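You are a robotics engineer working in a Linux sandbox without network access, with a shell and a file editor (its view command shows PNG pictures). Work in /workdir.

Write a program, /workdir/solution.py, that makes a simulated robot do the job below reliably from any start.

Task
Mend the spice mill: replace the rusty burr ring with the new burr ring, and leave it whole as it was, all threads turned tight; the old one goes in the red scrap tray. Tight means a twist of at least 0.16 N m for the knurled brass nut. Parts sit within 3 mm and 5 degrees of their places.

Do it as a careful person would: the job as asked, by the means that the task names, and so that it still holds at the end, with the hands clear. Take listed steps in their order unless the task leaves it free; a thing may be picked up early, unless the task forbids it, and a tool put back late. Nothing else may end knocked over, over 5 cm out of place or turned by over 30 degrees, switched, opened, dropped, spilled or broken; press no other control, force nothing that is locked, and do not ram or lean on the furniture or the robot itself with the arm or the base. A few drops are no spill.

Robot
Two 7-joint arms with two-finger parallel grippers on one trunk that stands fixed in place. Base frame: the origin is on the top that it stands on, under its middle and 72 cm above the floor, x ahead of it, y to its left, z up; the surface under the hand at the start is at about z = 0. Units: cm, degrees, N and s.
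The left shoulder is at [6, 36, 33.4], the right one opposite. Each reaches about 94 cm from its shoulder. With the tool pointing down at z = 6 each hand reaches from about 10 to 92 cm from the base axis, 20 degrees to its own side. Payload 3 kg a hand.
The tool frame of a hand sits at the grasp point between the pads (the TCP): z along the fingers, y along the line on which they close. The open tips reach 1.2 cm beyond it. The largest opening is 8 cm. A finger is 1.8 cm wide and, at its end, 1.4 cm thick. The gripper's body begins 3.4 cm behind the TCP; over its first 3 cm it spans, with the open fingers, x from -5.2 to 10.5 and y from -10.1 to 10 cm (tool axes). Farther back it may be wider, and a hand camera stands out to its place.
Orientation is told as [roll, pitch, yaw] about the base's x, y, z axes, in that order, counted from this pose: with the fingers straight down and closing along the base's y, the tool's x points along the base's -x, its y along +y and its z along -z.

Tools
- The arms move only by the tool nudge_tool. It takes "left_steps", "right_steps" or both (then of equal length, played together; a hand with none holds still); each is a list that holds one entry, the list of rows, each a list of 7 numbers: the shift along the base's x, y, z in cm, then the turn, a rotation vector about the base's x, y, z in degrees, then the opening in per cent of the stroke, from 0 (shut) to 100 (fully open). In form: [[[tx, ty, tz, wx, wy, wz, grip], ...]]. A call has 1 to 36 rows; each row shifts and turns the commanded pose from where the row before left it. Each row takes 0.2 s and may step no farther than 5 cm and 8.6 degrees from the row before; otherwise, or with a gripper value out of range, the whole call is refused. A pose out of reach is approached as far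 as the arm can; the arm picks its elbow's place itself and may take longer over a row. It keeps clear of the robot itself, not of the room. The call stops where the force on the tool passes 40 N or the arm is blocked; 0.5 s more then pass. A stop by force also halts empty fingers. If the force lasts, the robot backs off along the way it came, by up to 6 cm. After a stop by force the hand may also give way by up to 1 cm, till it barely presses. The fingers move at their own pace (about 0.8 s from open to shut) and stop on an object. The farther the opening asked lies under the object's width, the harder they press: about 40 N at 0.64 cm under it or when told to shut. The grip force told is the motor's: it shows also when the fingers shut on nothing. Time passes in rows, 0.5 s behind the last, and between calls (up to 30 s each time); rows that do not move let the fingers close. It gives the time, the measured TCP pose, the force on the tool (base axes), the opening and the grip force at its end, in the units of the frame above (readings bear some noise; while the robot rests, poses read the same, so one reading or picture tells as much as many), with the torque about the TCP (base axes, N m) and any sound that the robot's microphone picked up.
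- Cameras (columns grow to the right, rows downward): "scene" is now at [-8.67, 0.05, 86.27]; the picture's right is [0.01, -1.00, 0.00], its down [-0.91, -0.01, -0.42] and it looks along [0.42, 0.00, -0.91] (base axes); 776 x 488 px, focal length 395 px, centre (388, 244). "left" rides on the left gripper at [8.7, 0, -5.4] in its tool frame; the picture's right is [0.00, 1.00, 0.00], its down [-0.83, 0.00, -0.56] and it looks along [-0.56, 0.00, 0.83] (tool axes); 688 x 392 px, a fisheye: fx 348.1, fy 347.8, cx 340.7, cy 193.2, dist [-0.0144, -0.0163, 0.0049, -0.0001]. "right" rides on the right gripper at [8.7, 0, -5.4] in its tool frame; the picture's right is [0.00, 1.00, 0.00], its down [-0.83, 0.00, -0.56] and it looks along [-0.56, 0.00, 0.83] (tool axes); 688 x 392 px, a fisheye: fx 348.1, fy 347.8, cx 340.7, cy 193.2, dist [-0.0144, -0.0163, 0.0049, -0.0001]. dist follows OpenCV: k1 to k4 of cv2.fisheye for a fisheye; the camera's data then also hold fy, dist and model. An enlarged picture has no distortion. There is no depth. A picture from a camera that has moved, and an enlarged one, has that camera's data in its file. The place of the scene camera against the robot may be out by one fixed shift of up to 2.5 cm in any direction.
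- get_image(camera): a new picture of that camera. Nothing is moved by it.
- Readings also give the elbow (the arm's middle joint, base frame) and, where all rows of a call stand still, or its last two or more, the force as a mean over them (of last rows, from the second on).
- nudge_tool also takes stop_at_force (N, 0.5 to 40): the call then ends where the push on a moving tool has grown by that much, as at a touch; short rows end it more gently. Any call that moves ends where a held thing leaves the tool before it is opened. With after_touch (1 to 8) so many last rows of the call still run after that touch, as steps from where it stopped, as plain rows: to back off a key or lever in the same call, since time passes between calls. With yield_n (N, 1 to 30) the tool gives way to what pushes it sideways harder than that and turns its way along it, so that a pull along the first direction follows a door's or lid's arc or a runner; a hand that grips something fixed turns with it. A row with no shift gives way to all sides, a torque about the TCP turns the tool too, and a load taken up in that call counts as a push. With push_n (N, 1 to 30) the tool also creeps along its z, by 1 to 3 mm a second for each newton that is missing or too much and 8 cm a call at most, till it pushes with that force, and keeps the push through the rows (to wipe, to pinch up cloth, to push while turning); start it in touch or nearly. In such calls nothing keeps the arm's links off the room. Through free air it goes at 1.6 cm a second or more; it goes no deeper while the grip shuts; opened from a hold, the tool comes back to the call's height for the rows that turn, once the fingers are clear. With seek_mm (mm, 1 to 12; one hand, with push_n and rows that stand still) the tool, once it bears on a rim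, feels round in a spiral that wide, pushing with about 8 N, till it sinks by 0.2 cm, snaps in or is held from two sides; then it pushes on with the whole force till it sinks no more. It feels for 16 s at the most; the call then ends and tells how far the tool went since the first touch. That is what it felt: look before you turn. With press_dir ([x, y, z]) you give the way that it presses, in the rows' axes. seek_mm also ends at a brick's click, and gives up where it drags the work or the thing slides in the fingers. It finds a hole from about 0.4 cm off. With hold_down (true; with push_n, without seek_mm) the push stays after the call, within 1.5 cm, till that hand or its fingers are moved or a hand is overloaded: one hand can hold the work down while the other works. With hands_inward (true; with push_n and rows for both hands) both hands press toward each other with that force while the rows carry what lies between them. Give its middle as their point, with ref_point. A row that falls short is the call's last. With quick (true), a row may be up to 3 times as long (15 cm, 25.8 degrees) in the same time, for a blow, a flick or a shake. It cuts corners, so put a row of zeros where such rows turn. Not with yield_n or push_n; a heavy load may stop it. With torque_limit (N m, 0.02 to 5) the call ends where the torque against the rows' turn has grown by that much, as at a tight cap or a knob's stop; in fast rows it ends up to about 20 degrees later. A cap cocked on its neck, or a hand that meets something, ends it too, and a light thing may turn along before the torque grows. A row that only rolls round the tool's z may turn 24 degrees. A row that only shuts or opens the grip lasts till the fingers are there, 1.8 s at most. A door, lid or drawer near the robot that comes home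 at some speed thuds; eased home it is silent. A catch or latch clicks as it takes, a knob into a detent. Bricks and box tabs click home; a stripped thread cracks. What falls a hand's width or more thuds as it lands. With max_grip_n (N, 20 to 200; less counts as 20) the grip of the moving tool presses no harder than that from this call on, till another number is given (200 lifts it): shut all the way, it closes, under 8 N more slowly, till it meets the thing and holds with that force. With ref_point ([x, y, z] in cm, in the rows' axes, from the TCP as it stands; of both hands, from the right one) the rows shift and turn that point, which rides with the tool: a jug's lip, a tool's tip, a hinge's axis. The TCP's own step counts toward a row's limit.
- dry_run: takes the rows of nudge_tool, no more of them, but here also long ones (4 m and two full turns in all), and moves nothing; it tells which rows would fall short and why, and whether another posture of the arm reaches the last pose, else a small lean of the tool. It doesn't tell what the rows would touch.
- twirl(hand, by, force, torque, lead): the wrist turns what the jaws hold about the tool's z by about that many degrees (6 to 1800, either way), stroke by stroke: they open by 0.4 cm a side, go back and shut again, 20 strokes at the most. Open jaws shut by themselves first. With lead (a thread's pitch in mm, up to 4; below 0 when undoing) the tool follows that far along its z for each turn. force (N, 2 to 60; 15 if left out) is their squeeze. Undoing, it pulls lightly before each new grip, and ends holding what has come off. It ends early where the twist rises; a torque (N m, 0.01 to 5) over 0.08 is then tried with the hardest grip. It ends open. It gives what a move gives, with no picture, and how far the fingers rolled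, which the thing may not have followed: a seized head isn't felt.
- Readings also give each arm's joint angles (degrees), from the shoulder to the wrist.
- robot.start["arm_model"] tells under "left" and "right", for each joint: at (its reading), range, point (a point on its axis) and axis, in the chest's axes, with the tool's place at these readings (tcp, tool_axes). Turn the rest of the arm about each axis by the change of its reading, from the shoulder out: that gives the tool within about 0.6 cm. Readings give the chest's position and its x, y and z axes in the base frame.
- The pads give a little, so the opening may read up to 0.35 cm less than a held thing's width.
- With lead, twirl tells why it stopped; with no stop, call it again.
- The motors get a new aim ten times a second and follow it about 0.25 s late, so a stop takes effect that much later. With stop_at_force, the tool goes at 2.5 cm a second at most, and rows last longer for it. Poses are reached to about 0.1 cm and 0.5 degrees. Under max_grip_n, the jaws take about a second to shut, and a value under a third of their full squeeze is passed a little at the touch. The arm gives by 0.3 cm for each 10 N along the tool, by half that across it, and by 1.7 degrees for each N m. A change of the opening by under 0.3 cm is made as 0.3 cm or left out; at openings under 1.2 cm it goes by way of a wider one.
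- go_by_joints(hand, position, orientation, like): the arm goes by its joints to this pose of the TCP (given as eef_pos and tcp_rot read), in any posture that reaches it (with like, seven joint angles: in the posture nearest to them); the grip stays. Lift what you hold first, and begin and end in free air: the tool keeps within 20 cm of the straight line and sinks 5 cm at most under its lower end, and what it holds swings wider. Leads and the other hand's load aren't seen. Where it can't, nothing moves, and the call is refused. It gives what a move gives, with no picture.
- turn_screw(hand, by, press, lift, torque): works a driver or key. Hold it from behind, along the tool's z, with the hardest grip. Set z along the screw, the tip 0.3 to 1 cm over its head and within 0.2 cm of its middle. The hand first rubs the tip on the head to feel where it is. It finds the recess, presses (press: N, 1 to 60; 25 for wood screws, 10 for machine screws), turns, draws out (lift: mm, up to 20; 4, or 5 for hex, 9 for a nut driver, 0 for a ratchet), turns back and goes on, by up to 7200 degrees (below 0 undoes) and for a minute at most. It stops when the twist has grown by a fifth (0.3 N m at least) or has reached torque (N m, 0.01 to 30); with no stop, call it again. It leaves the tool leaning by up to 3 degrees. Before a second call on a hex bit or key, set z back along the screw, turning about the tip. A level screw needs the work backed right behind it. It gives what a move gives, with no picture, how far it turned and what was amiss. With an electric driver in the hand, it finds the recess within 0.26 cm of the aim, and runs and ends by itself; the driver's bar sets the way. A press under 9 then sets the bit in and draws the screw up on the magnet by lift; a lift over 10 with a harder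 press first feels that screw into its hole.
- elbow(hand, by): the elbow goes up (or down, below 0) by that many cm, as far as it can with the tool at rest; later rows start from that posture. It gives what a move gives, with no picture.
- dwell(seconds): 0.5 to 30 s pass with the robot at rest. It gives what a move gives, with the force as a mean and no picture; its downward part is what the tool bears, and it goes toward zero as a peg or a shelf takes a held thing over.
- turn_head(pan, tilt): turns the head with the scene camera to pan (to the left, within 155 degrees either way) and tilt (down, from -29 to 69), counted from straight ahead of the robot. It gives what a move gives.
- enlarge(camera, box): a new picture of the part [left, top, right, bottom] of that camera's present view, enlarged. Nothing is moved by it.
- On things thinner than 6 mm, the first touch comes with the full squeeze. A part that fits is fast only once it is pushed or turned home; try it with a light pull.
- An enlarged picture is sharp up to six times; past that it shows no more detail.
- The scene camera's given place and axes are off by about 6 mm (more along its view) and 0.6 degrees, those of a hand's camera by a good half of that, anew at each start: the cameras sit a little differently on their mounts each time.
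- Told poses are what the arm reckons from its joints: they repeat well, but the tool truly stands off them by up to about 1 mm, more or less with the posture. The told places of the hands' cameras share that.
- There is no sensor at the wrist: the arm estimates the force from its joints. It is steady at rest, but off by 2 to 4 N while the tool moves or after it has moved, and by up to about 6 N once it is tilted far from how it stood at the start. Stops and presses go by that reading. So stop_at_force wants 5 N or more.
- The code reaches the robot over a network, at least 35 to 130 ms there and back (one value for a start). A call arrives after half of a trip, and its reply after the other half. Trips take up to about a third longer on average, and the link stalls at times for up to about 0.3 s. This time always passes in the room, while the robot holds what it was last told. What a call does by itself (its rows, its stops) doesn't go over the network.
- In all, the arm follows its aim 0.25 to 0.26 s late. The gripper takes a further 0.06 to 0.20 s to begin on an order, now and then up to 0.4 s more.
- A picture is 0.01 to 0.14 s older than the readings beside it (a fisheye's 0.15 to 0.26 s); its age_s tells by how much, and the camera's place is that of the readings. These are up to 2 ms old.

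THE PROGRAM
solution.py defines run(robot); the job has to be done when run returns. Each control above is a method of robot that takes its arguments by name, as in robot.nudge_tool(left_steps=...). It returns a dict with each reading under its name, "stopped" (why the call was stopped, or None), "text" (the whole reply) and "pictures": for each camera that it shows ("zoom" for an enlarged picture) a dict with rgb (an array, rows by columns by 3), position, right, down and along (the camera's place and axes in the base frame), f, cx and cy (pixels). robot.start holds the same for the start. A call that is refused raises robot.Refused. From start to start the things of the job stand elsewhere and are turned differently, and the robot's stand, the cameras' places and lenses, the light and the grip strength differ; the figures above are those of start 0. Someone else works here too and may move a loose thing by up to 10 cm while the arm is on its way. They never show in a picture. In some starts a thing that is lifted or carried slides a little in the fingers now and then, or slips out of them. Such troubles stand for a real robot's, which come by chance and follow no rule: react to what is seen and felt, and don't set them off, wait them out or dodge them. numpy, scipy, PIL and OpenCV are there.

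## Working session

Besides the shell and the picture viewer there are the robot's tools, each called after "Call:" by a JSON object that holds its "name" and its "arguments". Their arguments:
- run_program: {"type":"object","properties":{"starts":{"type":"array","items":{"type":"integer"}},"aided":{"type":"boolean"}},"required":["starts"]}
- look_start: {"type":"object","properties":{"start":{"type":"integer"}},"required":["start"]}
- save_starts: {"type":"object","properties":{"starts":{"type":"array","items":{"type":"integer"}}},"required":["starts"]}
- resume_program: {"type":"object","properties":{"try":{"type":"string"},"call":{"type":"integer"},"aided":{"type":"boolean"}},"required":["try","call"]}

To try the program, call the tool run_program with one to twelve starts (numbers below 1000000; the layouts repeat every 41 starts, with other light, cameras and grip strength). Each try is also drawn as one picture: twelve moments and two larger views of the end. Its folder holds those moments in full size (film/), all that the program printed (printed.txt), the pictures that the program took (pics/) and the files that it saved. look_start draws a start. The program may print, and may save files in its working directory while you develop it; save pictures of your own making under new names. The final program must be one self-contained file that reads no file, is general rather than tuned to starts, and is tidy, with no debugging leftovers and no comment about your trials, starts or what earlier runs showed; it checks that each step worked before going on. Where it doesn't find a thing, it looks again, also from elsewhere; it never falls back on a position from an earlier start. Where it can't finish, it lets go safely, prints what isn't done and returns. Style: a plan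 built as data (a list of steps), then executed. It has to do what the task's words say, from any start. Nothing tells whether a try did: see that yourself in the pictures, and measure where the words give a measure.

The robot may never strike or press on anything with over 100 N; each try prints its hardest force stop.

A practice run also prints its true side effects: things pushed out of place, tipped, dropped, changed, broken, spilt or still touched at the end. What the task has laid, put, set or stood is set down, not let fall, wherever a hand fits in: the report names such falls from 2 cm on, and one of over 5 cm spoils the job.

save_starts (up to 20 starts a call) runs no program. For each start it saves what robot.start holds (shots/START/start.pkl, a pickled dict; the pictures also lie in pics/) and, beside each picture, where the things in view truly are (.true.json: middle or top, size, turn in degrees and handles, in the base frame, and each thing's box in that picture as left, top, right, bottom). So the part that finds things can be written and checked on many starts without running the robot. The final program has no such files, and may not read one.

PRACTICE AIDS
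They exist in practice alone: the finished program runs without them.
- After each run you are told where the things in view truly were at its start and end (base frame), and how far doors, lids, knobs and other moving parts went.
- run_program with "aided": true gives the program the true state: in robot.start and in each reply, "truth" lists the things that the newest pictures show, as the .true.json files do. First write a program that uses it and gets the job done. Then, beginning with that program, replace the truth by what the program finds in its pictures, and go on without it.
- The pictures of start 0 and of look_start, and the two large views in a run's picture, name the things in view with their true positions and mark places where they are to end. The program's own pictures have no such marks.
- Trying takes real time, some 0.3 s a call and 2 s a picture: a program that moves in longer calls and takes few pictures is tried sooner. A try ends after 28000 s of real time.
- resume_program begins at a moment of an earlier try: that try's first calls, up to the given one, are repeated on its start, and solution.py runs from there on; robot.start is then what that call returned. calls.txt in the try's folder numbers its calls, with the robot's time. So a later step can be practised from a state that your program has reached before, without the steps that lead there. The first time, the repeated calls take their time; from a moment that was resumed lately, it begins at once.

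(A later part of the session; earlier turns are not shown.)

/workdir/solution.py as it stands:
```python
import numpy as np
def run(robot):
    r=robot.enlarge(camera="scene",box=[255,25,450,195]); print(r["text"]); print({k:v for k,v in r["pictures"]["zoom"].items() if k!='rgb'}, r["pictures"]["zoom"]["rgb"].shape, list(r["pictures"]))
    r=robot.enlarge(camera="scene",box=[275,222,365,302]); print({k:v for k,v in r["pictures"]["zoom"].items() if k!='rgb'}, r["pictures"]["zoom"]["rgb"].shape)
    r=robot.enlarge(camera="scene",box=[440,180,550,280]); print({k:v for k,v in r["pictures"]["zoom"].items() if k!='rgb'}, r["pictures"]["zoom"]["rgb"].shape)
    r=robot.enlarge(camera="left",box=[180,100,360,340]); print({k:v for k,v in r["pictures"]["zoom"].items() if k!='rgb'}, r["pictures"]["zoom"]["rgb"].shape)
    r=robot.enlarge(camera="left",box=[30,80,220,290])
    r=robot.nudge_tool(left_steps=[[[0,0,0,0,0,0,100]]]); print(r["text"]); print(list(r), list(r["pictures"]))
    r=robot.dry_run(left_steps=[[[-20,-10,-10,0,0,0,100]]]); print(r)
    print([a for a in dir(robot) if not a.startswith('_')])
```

Call:
{"name": "run_program", "arguments": {"starts": [0], "aided": true}}

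```text
start 0: the program ran to its end; ended at 1 s after 7 calls; force stops 0; side effects: none; picture: runs/004_start0/film.png
truly, at the start (base frame, cm): green spice mill middle [24.0, 16.0, 8.6], turned -154.0 degrees; new burr ring middle [28.0, -19.2, 1.1], turned -64.0 degrees; brass hopper middle [24.0, 16.0, 11.7], turned -154.0 degrees; steel crank middle [20.7, 14.4, 16.7], turned -154.0 degrees; knurled brass nut middle [24.0, 16.0, 17.1], turned -154.0 degrees; rusty burr ring middle [24.0, 16.0, 10.1], turned -154.0 degrees; scrap top [38.1, -31.4, 0.4], turned -90.0 degrees; leaflet middle [61.2, 9.8, 13.3], turned -105.0 degrees
truly, at the end (base frame, cm): green spice mill middle [24.0, 16.0, 8.6], turned -154.0 degrees; new burr ring middle [28.0, -19.2, 1.1], turned -64.0 degrees; brass hopper middle [24.0, 16.0, 11.7], turned -154.0 degrees; steel crank middle [20.7, 14.4, 16.7], turned -154.0 degrees; knurled brass nut middle [24.0, 16.0, 17.1], turned -154.0 degrees; rusty burr ring middle [24.0, 16.0, 10.1], turned -154.0 degrees; scrap top [38.1, -31.4, 0.4], turned -90.0 degrees; leaflet middle [61.2, 9.8, 13.3], turned -105.0 degrees
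ge_s': 0.231} (688, 688, 3)
time: 1.3
left_eef_pos: [45.46, 30.15, 41.34]
left_tcp_rot: [0.0, 0.0, 0.0]
left_contact_force: [0.0, 0.0, 0.1]
left_mean force: [-0.01, -0.01, -0.01]
left_moment: [-0.01, 0.0, 0.01]
left_finger_gap: 8.0
left_grasp_force: 0.0
left_joint angles: [6.7, -29.0, 1.5, 135.5, 0.7, 73.5, 7.8]
left_elbow: [-2.09, 36.69, 65.0]
right_eef_pos: [62.13, -17.21, 41.32]
right_tcp_rot: [0.0, 0.0, 0.0]
right_contact_force: [0.0, 0.0, 0.0]
right_mean force: [0.0, 0.0, 0.01]
right_moment: [-0.01, 0.0, -0.01]
right_finger_gap: 8.0
right_grasp_force: 0.1
right_joint angles: [13.6, 5.4, 5.2, 99.8, -0.5, 74.8, 18.9]
right_elbow: [16.68, -32.69, 64.1]
left joints allow a turn about the tool's z of: [280.0, -170.0]
chest position: [0.02, -0.02, 33.4]
chest axes: [[1.0, 0.0, 0.0], [0.0, 1.0, 0.0], [0.0, 0.0, 1.0]]
head pan, tilt: [0.4, 65.3]
['stopped', 'text', 'time', 'left_eef_pos', 'left_tcp_rot', 'left_contact_force', 'left_mean force', 'left_moment', 'left_finger_gap', 'left_grasp_force', 'left_joint angles', 'left_elbow', 'right_eef_pos', 'right_tcp_rot', 'right_contact_force', 'right_mean force', 'right_moment', 'right_finger_gap', 'right_grasp_force', 'right_joint angles', 'right_elbow', "left joints allow a turn about the tool's z of", 'chest position', 'chest axes', 'head pan, tilt', 'truth', 'pictures'] []
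{'stopped': None, 'text': 'every row is in reach', 'every row is in reach': '', 'truth': [{'name': 'green spice mill', 'centre': [24.0, 16.0, 8.6], 'size': [12.0, 12.0, 17.3], 'yaw': -154.0, 'tilt': 0, 'foot_top_z': [0.0, 17.3]}, {'name': 'new burr ring', 'centre': [28.0, -19.2, 1.1], 'size': [4.2, 4.9, 2.2], 'yaw': -64.0, 'tilt': 0, 'foot_top_z': [0.0, 2.3]}, {'name': 'brass hopper', 'centre': [24.0, 16.0, 11.7], 'size': [5.8, 5.8, 5.3], 'yaw': -154.0, 'tilt': 0, 'foot_top_z': [9.0, 14.3]}, {'name': 'steel crank', 'centre': [20.7, 14.4, 16.7], 'size': [10.0, 2.6, 3.8], 'yaw': -154.0, 'tilt': 0, 'foot_top_z': [14.8, 18.6]}, {'name': 'knurled brass nut', 'centre': [24.0, 16.0, 17.1], 'size': [2.8, 2.8, 1.9], 'yaw': -154.0, 'tilt': 0, 'foot_top_z': [16.2, 18.1]}, {'name': 'rusty burr ring', 'centre': [24.0, 16.0, 10.1], 'size': [4.2, 4.9, 2.2], 'yaw': -154.0, 'tilt': 0, 'foot_top_z': [9.0, 11.3]}, {'name': 'scrap', 'top': [38.1, -31.4, 0.4], 'size': [10.4, 12.4], 'yaw': -90.0}, {'name': 'leaflet', 'centre': [61.2, 9.8, 13.3], 'size': [42.0, 19.3, 26.5], 'yaw': -105.0, 'tilt': 0, 'foot_top_z': [0.0, 26.5]}], 'pictures': {}}
['Refused', 'start']
```

```bash
cd /workdir; ls -R runs/004_start0 | head -60; head -c 2500 runs/004_start0/printed.txt; cat runs/004_start0/calls.txt
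```

```text
runs/004_start0:
calls.txt
film
film.png
pics
printed.txt
solution.py

runs/004_start0/film:
00_0s.png
01_0s.png
02_0s.png
03_0s.png
04_0s.png
05_0s.png
06_1s.png
07_1s.png
08_1s.png
09_1s.png
10_1s.png
11_1s.png

runs/004_start0/pics:
000_left.json
000_left.png
000_right.json
000_right.png
000_scene.json
000_scene.png
001_zoom.json
001_zoom.png
002_zoom.json
002_zoom.png
003_zoom.json
003_zoom.png
004_zoom.json
004_zoom.png
005_zoom.json
005_zoom.png
2.87 times; it has an f, cx and cy of its own
{'position': array([-8.670e+00,  5.000e-02,  8.627e+01]), 'right': array([ 0.0066, -1.    ,  0.    ]), 'down': array([-0.9081, -0.006 , -0.4186]), 'along': array([ 0.4186,  0.0028, -0.9082]), 'f': 1133.7, 'cx': 489.9, 'cy': 628.7, 'age_s': 0.037} (488, 776, 3) ['zoom']
{'position': array([-8.670e+00,  5.000e-02,  8.627e+01]), 'right': array([ 0.0066, -1.    ,  0.    ]), 'down': array([-0.9081, -0.006 , -0.4186]), 'along': array([ 0.4186,  0.0028, -0.9082]), 'f': 2409.2, 'cx': 802.8, 'cy': 134.2, 'age_s': 0.014} (488, 776, 3)
{'position': array([-8.670e+00,  5.000e-02,  8.627e+01]), 'right': array([ 0.0066, -1.    ,  0.    ]), 'down': array([-0.9081, -0.006 , -0.4186]), 'along': array([ 0.4186,  0.0028, -0.9082]), 'f': 1927.4, 'cx': -134.2, 'cy': 312.3, 'age_s': 0.037} (488, 776, 3)
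{'position': array([36.83, 30.12, 46.78]), 'right': array([-0.0013,  1.    ,  0.0011]), 'down': array([8.256e-01, 4.000e-04, 5.642e-01]), 'along': array([ 0.5642,  0.0017, -0.8256]), 'f': 870.0, 'cx': 552.4, 'cy': 259.5, 'age_s': 0.231} (688, 688, 3)
time: 1.3
left_eef_pos: [45.46, 30.15, 41.34]
left_tcp_rot: [0.0, 0.0, 0.0]
left_contact_force: [0.0, 0.0, 0.1]
left_mean force: [-0.01, -0.01, -0.01]
left_moment: [-0.01, 0.0, 0.01]
left_finger_gap: 8.0
left_grasp_force: 0.0
left_joint angles: [6.7, -29.0, 1.5, 135.5, 0.7, 73.5, 7.8]
left_elbow: [-2.09, 36.69, 65.0]
right_eef_pos: [62.13, -17.21, 41.32]
right_tcp_rot: [0.0, 0.0, 0.0]
right_contact_force: [0.0, 0.0, 0.0]
right_mean force: [0.0, 0.0, 0.01]
right_moment: [-0.01, 0.0, -0.01]
right_finger_gap: 8.0
right_grasp_force: 0.1
right_joint angles: [13.6, 5.4, 5.2, 99.8, -0.5, 74.8, 18.9]
right_elbow: [16.68, -32.69, 64.1]
left joints allow a turn about the tool's z of: [280.0, -170.0]
chest position: [0.02, -0.02, 33.4]
chest axes: [[1.0, 0.0, 0.0], [0.0, 1.0, 0.0], [0.0, 0.0, 1.0]]
head pan, tilt: [0.4, 65.3]
['stopped', 'text', 'time', 'left_eef_pos', 'left_tcp_rot', 'left_contact_force', 'left_mean force', 'left_moment', 'left_finger_gap', 'left_grasp_force', 'left_joint angles', 'left_elbow', 'right_eef_pos', 'right_tcp_rot', 'right_contact_force', 'right_mean force', 'right_moment', 'right_finger_gap', 'right_grasp_force', 'right_joint angles', 'right_elbow', "left joints allow a turn about the tool's z of", 'chest position', 'chest axes', 'head pan, tilt', 'truth', 'pictures'] []
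{'stopped': None, 'text': 'every row is in reach', 'every row is in reach': '', 'truth': [{'name':1 0.1 s enlarge
2 0.2 s enlarge
3 0.3 s enlarge
4 0.4 s enlarge
5 0.5 s enlarge
6 1.3 s nudge_tool
7 1.4 s dry_run
```

View /workdir/runs/004_start0/pics/001_zoom.png

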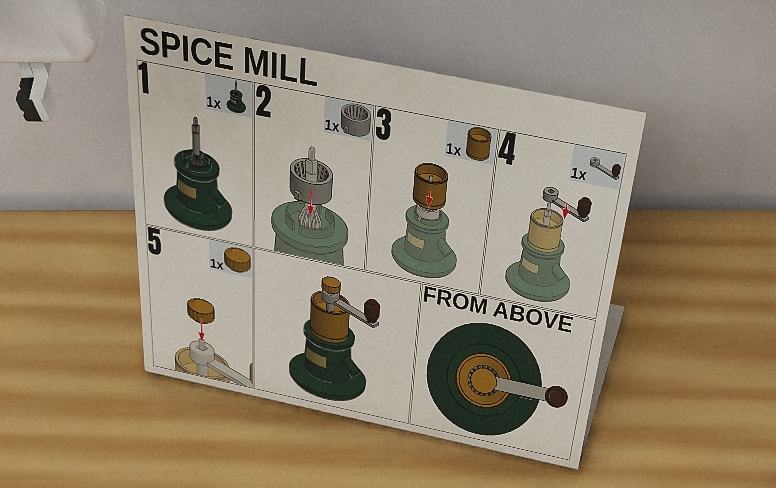

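View /workdir/runs/004_start0/pics/002_zoom.png

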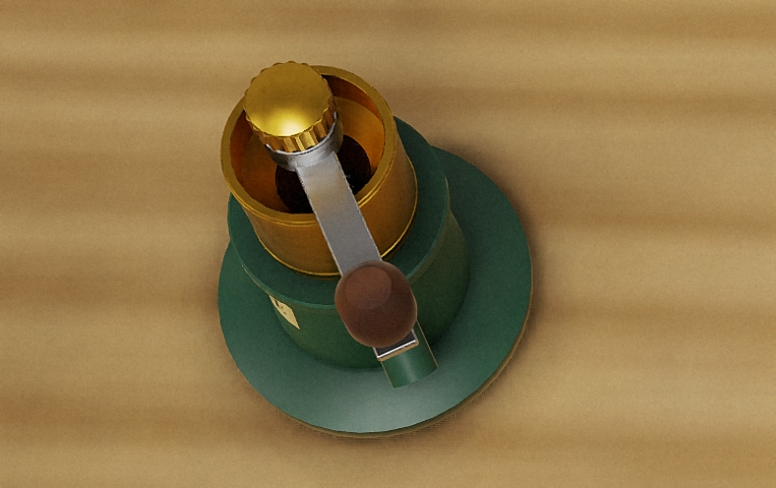

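View /workdir/runs/004_start0/pics/004_zoom.png

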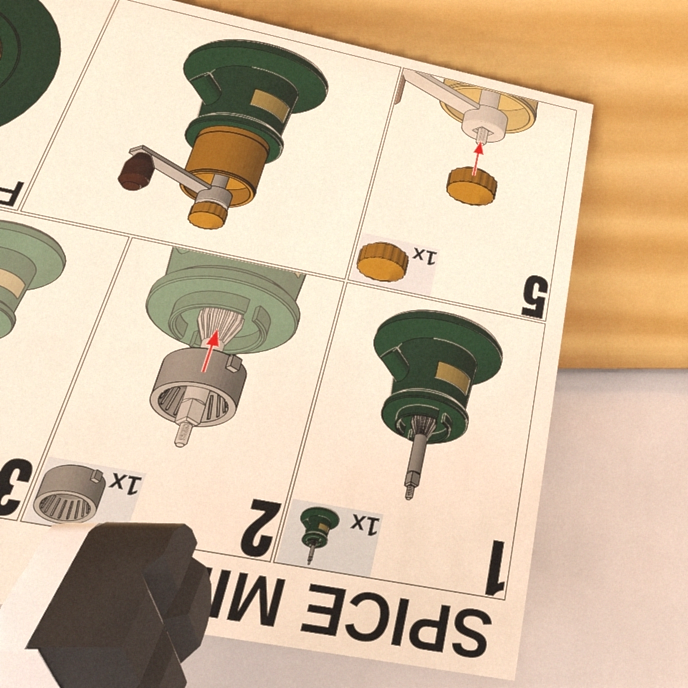

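View /workdir/runs/004_start0/pics/005_zoom.png

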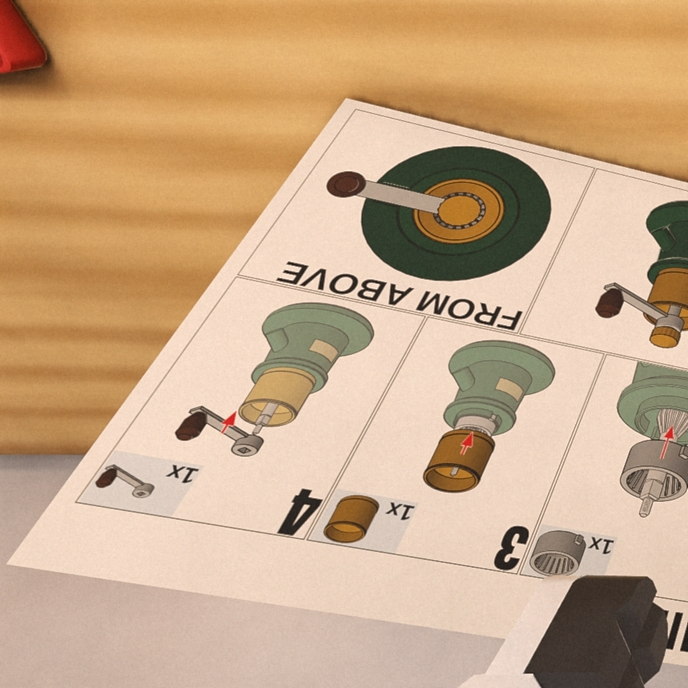

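View /workdir/runs/004_start0/film.png

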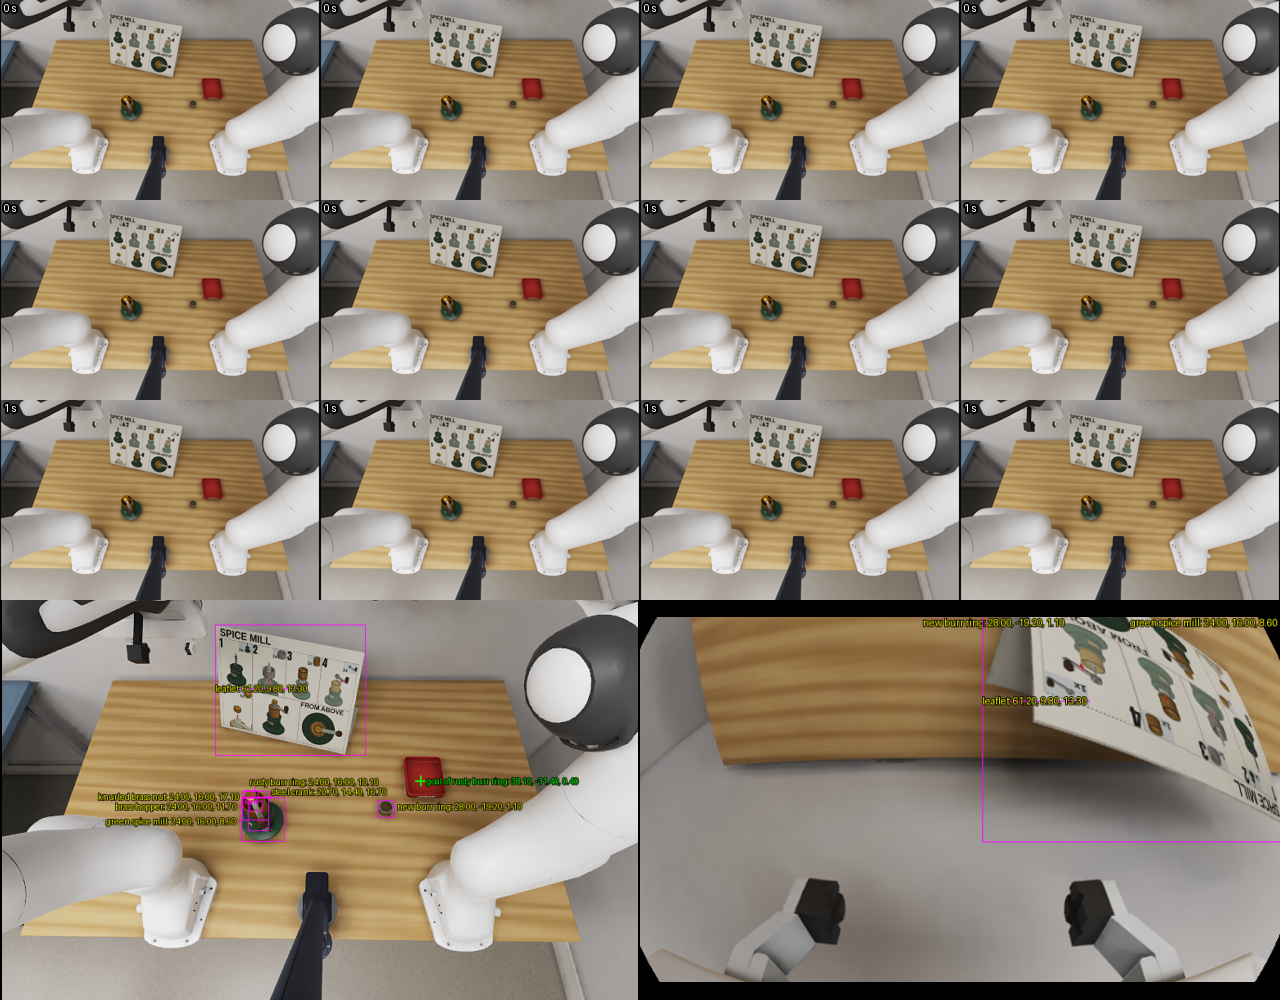

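```bash
cd /workdir; cat > lib.py <<'E'
import numpy as np, pickle
from scipy.spatial.transform import Rotation as Rot
R0=np.diag([-1.,1.,-1.])
def RPY(r,p,y): return Rot.from_euler('xyz',[r,p,y],degrees=True).as_matrix()@R0
def toRPY(R): return Rot.from_matrix(R@R0).as_euler('xyz',degrees=True)
def Rz(a): return Rot.from_euler('z',a,degrees=True).as_matrix()
class B:
    def __init__(s,robot):
        s.r=robot; s.last=robot.start; s.grip={h:min(100,robot.start[h+'_finger_gap']/8*100) for h in('left','right')}; s.truth=robot.start.get('truth')
    def upd(s,r):
        if 'left_eef_pos' in r: s.last=r
        if r.get('truth'): s.truth=r['truth']
        return r
    def pose(s,h): return np.array(s.last[h+'_eef_pos'],float),RPY(*s.last[h+'_tcp_rot'])
    def show(s,h,tag=''):
        r=s.last; print(tag,'t',r['time'],h,r[h+'_eef_pos'],r[h+'_tcp_rot'],'F',r[h+'_contact_force'],'M',r[h+'_moment'],'gap',r[h+'_finger_gap'],r[h+'_grasp_force'],'q',r[h+'_joint angles'],'stop',r['stopped'], [ (k,v) for k,v in r.items() if 'sound' in k])
    def rows(s,h,rows,**k):
        return s.upd(s.r.nudge_tool(**{h+'_steps':[[[float(v) for v in x] for x in rows]]},**k))
    def go(s,h,p=None,R=None,grip=None,step=4.,ang=8.,**k):
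        p0,R_=s.pose(h)
        p=p0 if p is None else np.array(p,float); R=R_ if R is None else R
        if grip is not None: s.grip[h]=grip
        d=p-p0; w=Rot.from_matrix(R@R_.T).as_rotvec(degrees=True)
        n=int(max(1,np.ceil(np.linalg.norm(d)/step),np.ceil(np.linalg.norm(w)/ang)))
        rows=[list(d/n)+list(w/n)+[s.grip[h]]]*n
        for i in range(0,n,36):
            r=s.rows(h,rows[i:i+36],**k)
            if r['stopped']: break
        return r
    def rel(s,h,d,**k): return s.go(h,s.pose(h)[0]+np.array(d,float),**k)
    def jaw(s,h,g,**k):
        s.grip[h]=g; return s.rows(h,[[0]*6+[g]],**k)
    def T(s,n): return [t for t in s.truth if t['name']==n][0]
    def pic(s,c): return s.upd(s.r.get_image(camera=c))['pictures'][c]
    def zoom(s,c,box): return s.upd(s.r.enlarge(camera=c,box=[int(b) for b in box]))['pictures']['zoom']
def proj(c,P):
    d=np.atleast_2d(P)-c['position']; x=d@c['right'];y=d@c['down'];z=d@c['along']
    if c.get('model')=='fisheye':
        r=np.hypot(x,y)+1e-12; th=np.arctan2(r,z); k=c['dist']; t=th*(1+k[0]*th**2+k[1]*th**4+k[2]*th**6+k[3]*th**8)
        return np.c_[c['cx']+c['f']*t*x/r,c['cy']+c['fy']*t*y/r]
    return np.c_[c['cx']+c['f']*x/z,c['cy']+c['f']*y/z]
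E
cat > body.py <<'E'
def run(robot):
    b=B(robot)
    for box in ([265,55,305,110],[305,55,345,110],[345,65,385,120],[385,70,430,125]):
        b.zoom('scene',box)
    b.zoom('left',[185,175,255,265]); b.zoom('left',[280,115,345,185]); b.zoom('left',[45,160,125,245]); b.zoom('left',[250,205,330,295])
    # gripper from the side
    b.go('right',[45,-30,41],RPY(0,0,0)); b.show('right')
    b.go('right',[30,-5,32],RPY(70,0,0)); b.show('right')
    c=b.pic('scene'); u=proj(c,b.pose('right')[0])[0]; b.zoom('scene',[u[0]-40,u[1]-75,u[0]+150,u[1]+75])
    b.go('right',[30,-5,32],Rot.from_euler('x',70,degrees=True).as_matrix()@RPY(0,0,90)); b.show('right')
    c=b.pic('scene'); u=proj(c,b.pose('right')[0])[0]; b.zoom('scene',[u[0]-40,u[1]-75,u[0]+150,u[1]+75])
    b.jaw('right',50);b.zoom('scene',[u[0]-40,u[1]-75,u[0]+150,u[1]+75]); b.pic('right')
    b.jaw('right',0);b.zoom('scene',[u[0]-40,u[1]-75,u[0]+150,u[1]+75]); b.pic('right')
    b.go('left',[26,16,25],RPY(0,0,0)); b.show('left'); c=b.pic('left'); u=proj(c,[24,16,14])[0]; b.zoom('left',[u[0]-130,u[1]-130,u[0]+130,u[1]+130])
E
cat lib.py body.py > solution.py
```

```text
(no output)
```

Call:
{"name": "run_program", "arguments": {"starts": [0], "aided": true}}

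```text
start 0: the program crashed; ended at 14 s after 24 calls; force stops 0; side effects: none; picture: runs/005_start0/film.png
truly, at the start (base frame, cm): green spice mill middle [24.0, 16.0, 8.6], turned -154.0 degrees; new burr ring middle [28.0, -19.2, 1.1], turned -64.0 degrees; brass hopper middle [24.0, 16.0, 11.7], turned -154.0 degrees; steel crank middle [20.7, 14.4, 16.7], turned -154.0 degrees; knurled brass nut middle [24.0, 16.0, 17.1], turned -154.0 degrees; rusty burr ring middle [24.0, 16.0, 10.1], turned -154.0 degrees; scrap top [38.1, -31.4, 0.4], turned -90.0 degrees; leaflet middle [61.2, 9.8, 13.3], turned -105.0 degrees
truly, at the end (base frame, cm): green spice mill middle [24.0, 16.0, 8.6], turned -154.0 degrees; new burr ring middle [28.0, -19.2, 1.1], turned -64.0 degrees; brass hopper middle [24.0, 16.0, 11.7], turned -154.0 degrees; steel crank middle [20.7, 14.4, 16.7], turned -154.0 degrees; knurled brass nut middle [24.0, 16.0, 17.1], turned -154.0 degrees; rusty burr ring middle [24.0, 16.0, 10.1], turned -154.0 degrees; scrap top [38.1, -31.4, 0.4], turned -90.0 degrees; leaflet middle [61.2, 9.8, 13.3], turned -105.0 degrees; red scrap tray middle [38.1, -31.4, 1.3], turned -90.0 degrees
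 t 2.6 right [44.93, -30.03, 41.02] [0.1, -0.2, 0.0] F [1.3, -0.1, -0.3] M [0.12, 0.29, 0.1] gap 8.0 0.1 q [9.3, -30.0, -0.5, 136.8, -0.2, 73.0, 8.9] stop None []
 t 5.0 right [30.09, -4.94, 31.97] [70.0, 0.0, 0.2] F [0.9, -1.3, 1.2] M [-0.15, -0.17, 0.53] gap 8.0 0.1 q [51.4, -37.3, -12.3, 168.1, 97.7, 41.4, -40.0] stop None []
 t 8.3 right [29.87, -5.0, 31.97] [-0.1, -69.9, 90.0] F [0.5, -2.0, 1.6] M [-0.35, -0.24, 0.43] gap 8.0 0.1 q [47.7, -37.5, -8.5, 168.6, 98.7, 43.0, -129.5] stop None []
 t 13.7 left [26.03, 16.03, 25.02] [0.1, -0.1, 0.0] F [0.7, 0.9, -0.1] M [0.1, -0.04, 0.12] gap 8.0 0.1 q [25.7, -47.4, 22.3, 170.3, 19.4, 56.5, 30.1] stop None []
Traceback (most recent call last):
  File "solution.py", line 55, in run
    b.go('left',[26,16,25],RPY(0,0,0)); b.show('left'); c=b.pic('left'); u=proj(c,[24,16,14])[0]; b.zoom('left',[u[0]-130,u[1]-130,u[0]+130,u[1]+130])
                                                                                                  ~~~~~~^^^^^^^^^^^^^^^^^^^^^^^^^^^^^^^^^^^^^^^^^^^^^^
  File "solution.py", line 35, in zoom
    def zoom(s,c,box): return s.upd(s.r.enlarge(camera=c,box=[int(b) for b in box]))['pictures']['zoom']
                                    ~~~~~~~~~~~^^^^^^^^^^^^^^^^^^^^^^^^^^^^^^^^^^^^
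Refused: -13 is not a number from 0 to 392
```

```bash
cd /workdir; cat > mont.py <<'E'
import sys,glob
from PIL import Image, ImageDraw
out,cols,w=sys.argv[1],int(sys.argv[2]),int(sys.argv[3])
fs=[f for a in sys.argv[4:] for f in sorted(glob.glob(a))]
ims=[Image.open(f).convert('RGB') for f in fs]
ims=[i.resize((w,int(i.height*w/i.width)),Image.LANCZOS) for i in ims]
rows=[ims[i:i+cols] for i in range(0,len(ims),cols)]
W=Image.new('RGB',(w*cols,sum(max(i.height for i in r) for r in rows))); y=0;k=0
for r in rows:
    for j,i in enumerate(r):
        ImageDraw.Draw(i).text((3,3),fs[k].split('/')[1][:14]+' '+fs[k].split('/')[-1][:-4],fill=(255,255,0)); W.paste(i,(j*w,y)); k+=1
    y+=max(i.height for i in r)
W.save('pics/'+out+'.png')
E
ls runs/005_start0/pics/*.png; python3 mont.py a 4 400 'runs/005_start0/pics/00[1-8]_zoom.png'
```

```text
runs/005_start0/pics/000_left.png
runs/005_start0/pics/000_right.png
runs/005_start0/pics/000_scene.png
runs/005_start0/pics/001_zoom.png
runs/005_start0/pics/002_zoom.png
runs/005_start0/pics/003_zoom.png
runs/005_start0/pics/004_zoom.png
runs/005_start0/pics/005_zoom.png
runs/005_start0/pics/006_zoom.png
runs/005_start0/pics/007_zoom.png
runs/005_start0/pics/008_zoom.png
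runs/005_start0/pics/012_scene.png
runs/005_start0/pics/013_zoom.png
runs/005_start0/pics/015_scene.png
runs/005_start0/pics/016_zoom.png
runs/005_start0/pics/018_zoom.png
runs/005_start0/pics/019_right.png
runs/005_start0/pics/021_zoom.png
runs/005_start0/pics/022_right.png
runs/005_start0/pics/025_left.png
```

View /workdir/pics/a.png

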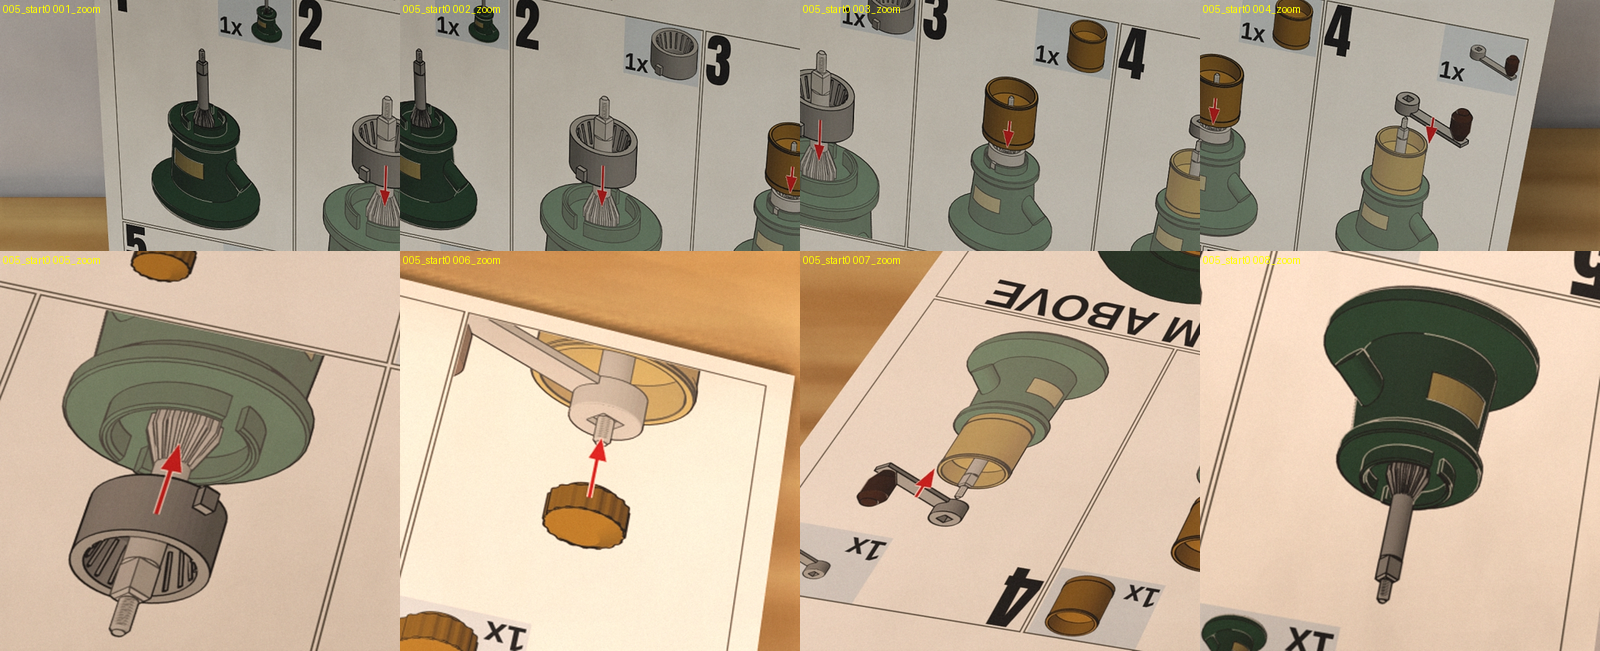

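```bash
cd /workdir; python3 mont.py a 2 776 'runs/005_start0/pics/01[368]_zoom.png' 'runs/005_start0/pics/021_zoom.png' 'runs/005_start0/pics/022_right.png' 'runs/005_start0/pics/025_left.png'
```

```text
(no output)
```

View /workdir/pics/a.png

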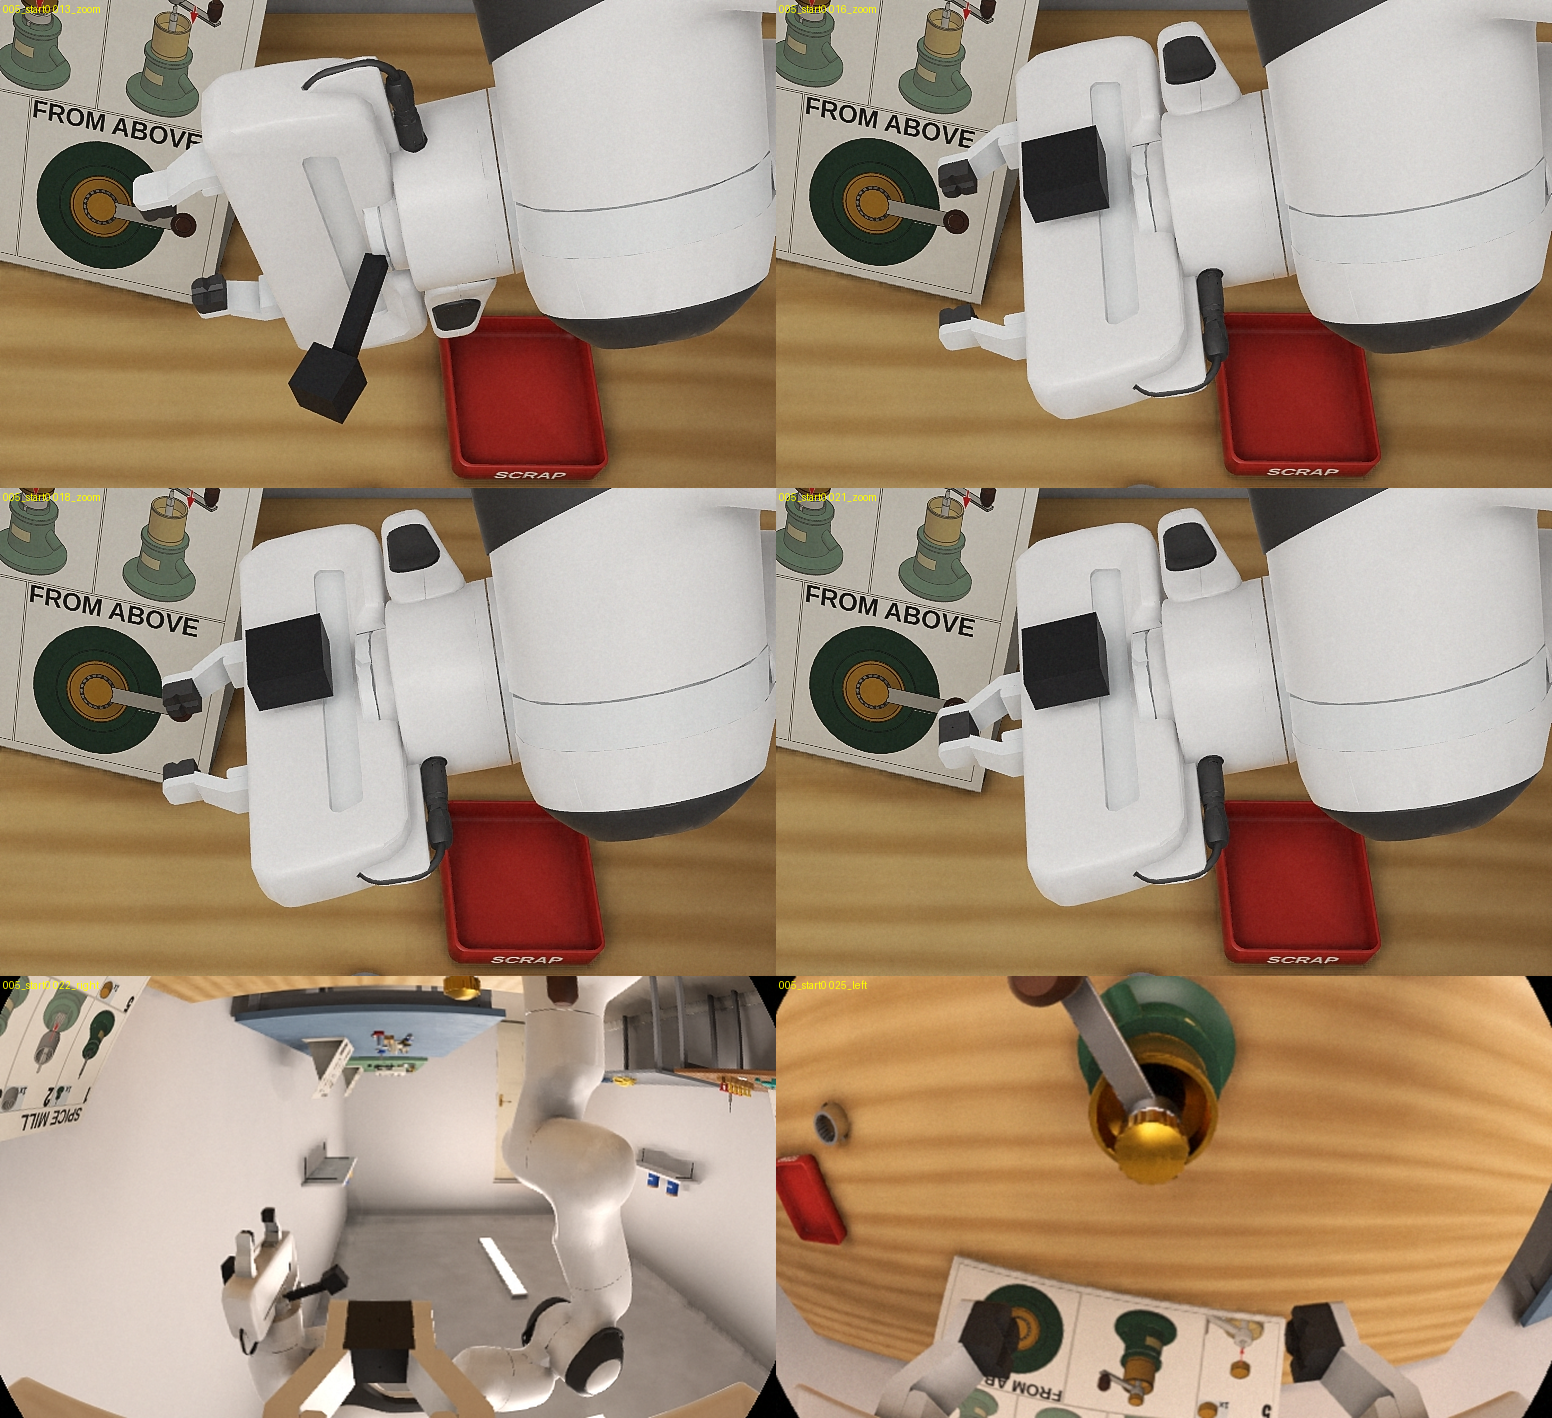

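```bash
cd /workdir; cat >> lib.py <<'E'
def zat(b,cam,P,half,c=None):
    if c is None:
        if cam=='scene': c=b.r.start['pictures']['scene'] if 'pictures' in b.r.start and 'scene' in b.r.start['pictures'] else b.pic('scene')
        else:
            p,R=b.pose(cam); c=dict(position=p+R@[8.7,0,-5.4],right=R@[0,1,0],down=R@[-.8257,0,-.564],along=R@[-.564,0,.8257],f=348.1,fy=347.8,cx=340.7,cy=193.2,dist=[-0.0144,-0.0163,0.0049,-0.0001],model='fisheye')
    u=proj(c,np.array(P,float))[0]; W,H=(776,488) if cam=='scene' else (688,392)
    u=np.clip(u,half,[W-half,H-half])
    return b.zoom(cam,[u[0]-half,u[1]-half,u[0]+half,u[1]+half])
def tilted(az,th):
    "fingers lean towards azimuth az, camera on the upper side"
    return Rz(az+180)@RPY(0,th,0)
def campose(target,R,dist):
    return np.array(target,float)-R@(np.array([8.7,0,-5.4])+dist*np.array([-.564,0,.8257]))
E
cat > body.py <<'E'
def run(robot):
    b=B(robot); M=np.array([24.,16,0])
    b.go('right',[40,-10,35],RPY(0,0,25)); b.show('right')
    b.go('right',[24,16,27],RPY(0,0,25)); b.show('right')
    # side views by the left hand: camera on the low side
    b.go('left',[45,40,35],RPY(0,0,-110)); b.show('left')
    R=Rz(-110)@RPY(0,-50,0)
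    p=campose([24,16,16.5],R,24); print(p)
    b.go('left',p+[0,0,5],R); b.go('left',p,R); b.show('left')
    b.pic('left'); zat(b,'left',[24,16,14],100); zat(b,'left',[24,16,16.5],40)
    b.go('right',[24,16,21],RPY(0,0,25)); b.show('right')
    zat(b,'left',[24,16,24],120); b.pic('right'); zat(b,'right',[24,16,17],90); b.zoom('right',[150,260,250,360])
    b.go('right',[24,16,21],RPY(0,0,70)); b.show('right')
    zat(b,'left',[24,16,24],150)
E
cat lib.py body.py > solution.py
```

```text
(no output)
```

Call:
{"name": "run_program", "arguments": {"starts": [0], "aided": true}}

```text
start 0: the program ran to its end; ended at 15 s after 15 calls; force stops 0; side effects: none; picture: runs/006_start0/film.png
truly, at the start (base frame, cm): green spice mill middle [24.0, 16.0, 8.6], turned -154.0 degrees; new burr ring middle [28.0, -19.2, 1.1], turned -64.0 degrees; brass hopper middle [24.0, 16.0, 11.7], turned -154.0 degrees; steel crank middle [20.7, 14.4, 16.7], turned -154.0 degrees; knurled brass nut middle [24.0, 16.0, 17.1], turned -154.0 degrees; rusty burr ring middle [24.0, 16.0, 10.1], turned -154.0 degrees; scrap top [38.1, -31.4, 0.4], turned -90.0 degrees; leaflet middle [61.2, 9.8, 13.3], turned -105.0 degrees
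truly, at the end (base frame, cm): green spice mill middle [24.0, 16.0, 8.6], turned -154.0 degrees; new burr ring middle [28.0, -19.2, 1.1], turned -64.0 degrees; brass hopper middle [24.0, 16.0, 11.7], turned -154.0 degrees; steel crank middle [20.7, 14.4, 16.7], turned -154.0 degrees; knurled brass nut middle [24.0, 16.0, 17.1], turned -154.0 degrees; rusty burr ring middle [24.0, 16.0, 10.1], turned -154.0 degrees; scrap top [38.1, -31.4, 0.4], turned -90.0 degrees; leaflet middle [61.2, 9.8, 13.3], turned -105.0 degrees
 t 2.0 right [40.0, -10.0, 35.07] [-0.2, -0.3, 25.1] F [1.1, -0.4, -0.7] M [0.07, 0.15, 0.09] gap 8.0 0.1 q [23.3, -22.4, 13.1, 138.7, 5.3, 62.9, 7.9] stop None []
 t 4.3 right [23.94, 16.07, 26.9] [0.2, 0.2, 24.9] F [0.9, -0.9, 0.3] M [0.1, 0.03, 0.09] gap 8.0 0.1 q [35.4, 5.5, 36.1, 122.7, -3.7, 52.9, 48.7] stop None []
 t 8.0 left [45.04, 39.94, 35.0] [0.1, 0.1, -110.3] F [1.2, 0.5, -1.1] M [0.06, -0.08, 0.13] gap 8.0 0.1 q [22.4, -31.4, -25.3, 144.0, -14.3, 65.5, -103.9] stop None []
[28.84041628 29.29893442 22.06234948]
 t 11.0 left [28.88, 29.3, 22.07] [-0.3, -50.2, -109.8] F [0.2, -0.3, 3.5] M [0.46, -0.37, 0.17] gap 8.0 0.1 q [29.4, -42.3, -49.7, 171.6, 14.9, 64.2, -124.0] stop None []
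 t 12.3 right [24.03, 16.02, 21.04] [-0.1, -0.1, 24.9] F [1.5, 0.1, 0.2] M [-0.19, 0.27, -0.13] gap 8.0 0.1 q [36.6, 11.5, 34.7, 125.6, -9.4, 45.3, 52.6] stop None []
 t 14.5 right [24.03, 15.95, 20.94] [0.0, 0.0, 70.5] F [1.7, -0.8, 0.0] M [-0.01, 0.33, 0.18] gap 8.0 0.1 q [31.7, 12.4, 39.8, 125.7, -11.2, 45.2, 8.2] stop None []
```

```bash
cd /workdir; ls runs/006_start0/pics/*.png | xargs -n1 basename | tr '\n' ' '; python3 mont.py a 3 600 'runs/006_start0/pics/*_zoom.png'
```

```text
000_left.png 000_right.png 000_scene.png 007_left.png 008_zoom.png 009_zoom.png 011_zoom.png 012_right.png 013_zoom.png 014_zoom.png 017_zoom.png 
```

View /workdir/pics/a.png

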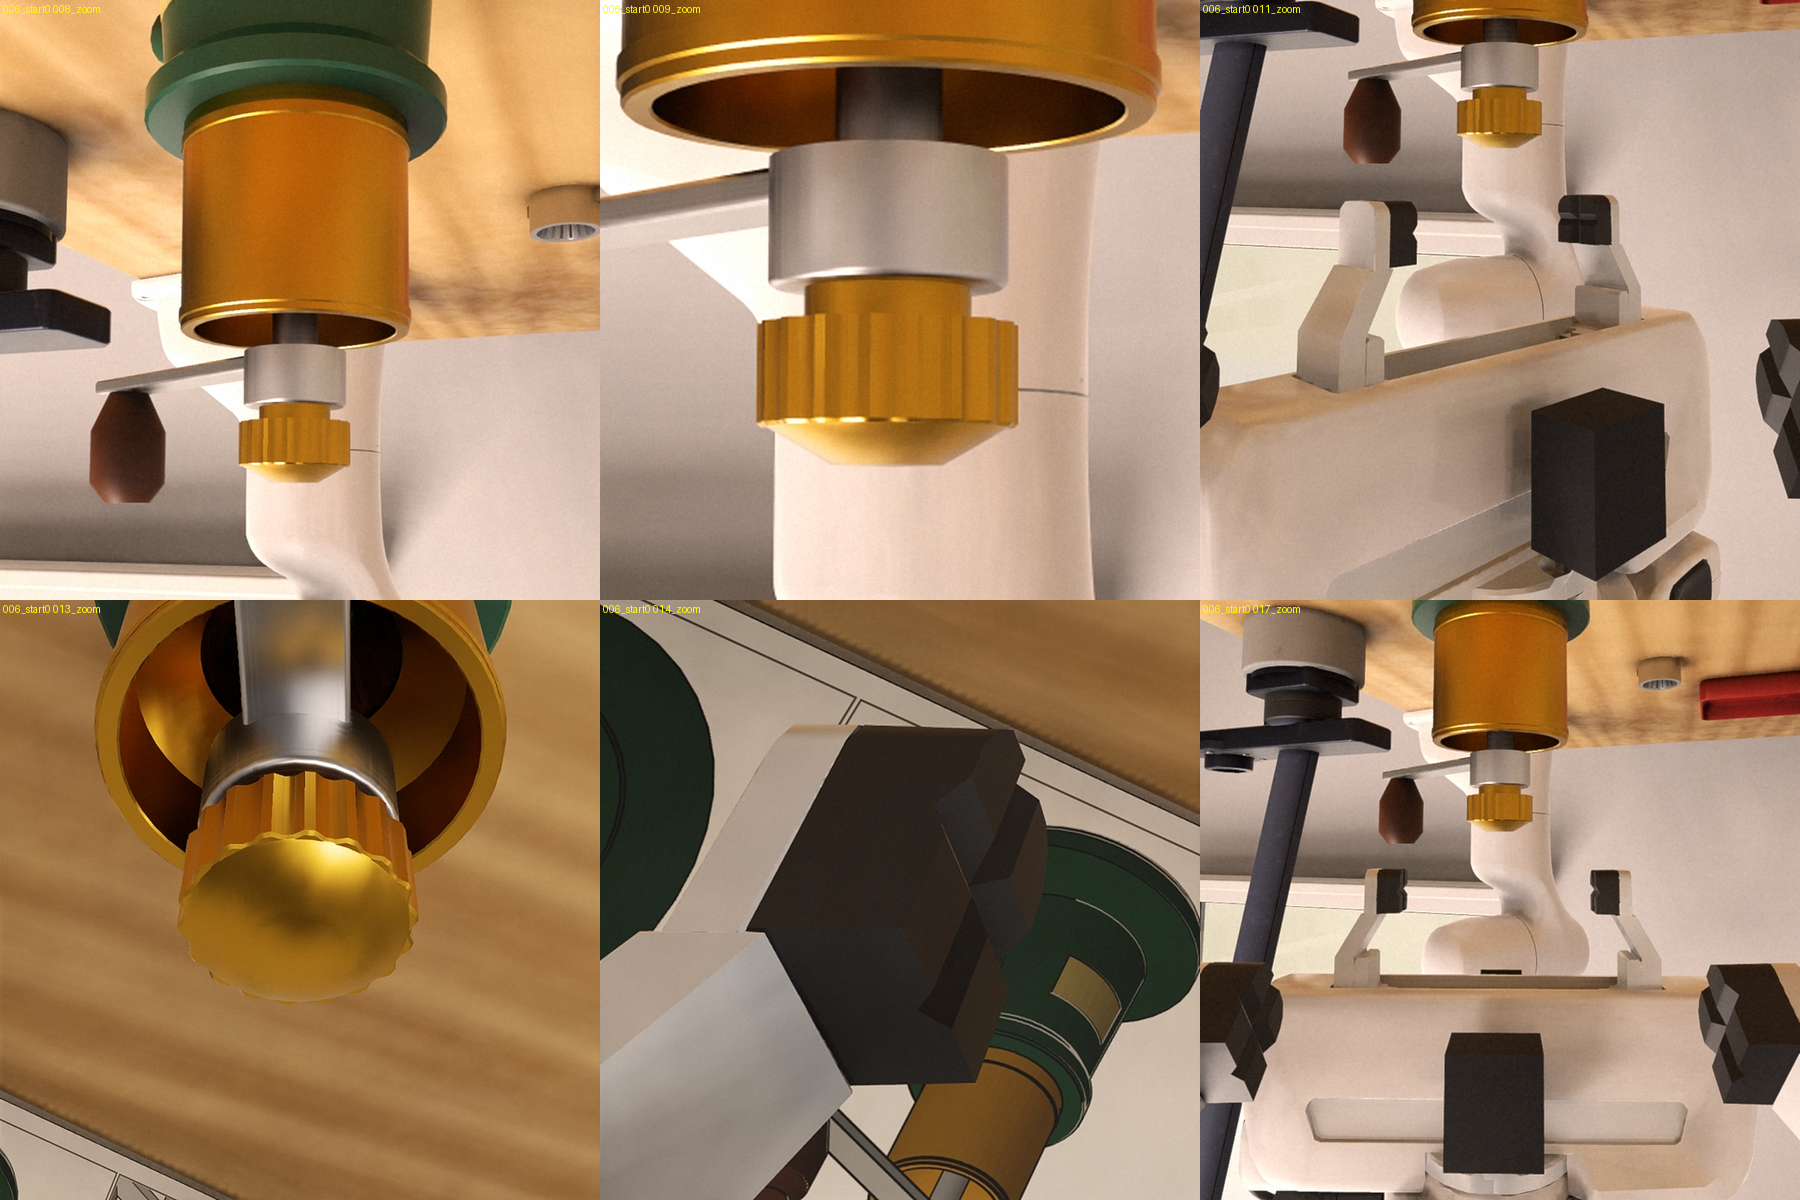

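```bash
cd /workdir; cat >> lib.py <<'E'
def tr(b,*names):
    print('   truth',[(t['name'][:9],t.get('centre'),t['yaw'],t.get('tilt'),t.get('foot_top_z')) for t in b.truth if any(n in t['name'] for n in names)])
def extra(r):
    print('   ',[l for l in r['text'].split('\n') if not l.startswith(('left_','right_','chest','head pan','time'))])
E
cat > body.py <<'E'
def run(robot):
    b=B(robot); M=np.array([24.,16,0])
    b.go('right',[24,16,21],RPY(0,0,-110)); b.show('right')
    zat(b,'left',[24,16,24],150)
    b.go('right',[24,16,21],RPY(0,0,-20)); b.show('right')
    zat(b,'left',[24,16,24],150)
    b.go('right',[24,16,17.6],RPY(0,0,-20),grip=50); b.go('right',[24,16,17.6],RPY(0,0,-20)); b.show('right')
    extra(b.jaw('right',0,max_grip_n=60)); b.show('right')
    zat(b,'left',[24,16,17],45)
    for i in range(6):
        extra(b.rows('right',[[0,0,0,0,0,2,0]]*1)); b.show('right')
    for i in range(4):
        extra(b.rows('right',[[0,0,0,0,0,5,0]]*6)); b.show('right')
    zat(b,'left',[24,16,17],45); tr(b,'nut','crank','mill')
E
cat lib.py body.py > solution.py
```

```text
(no output)
```

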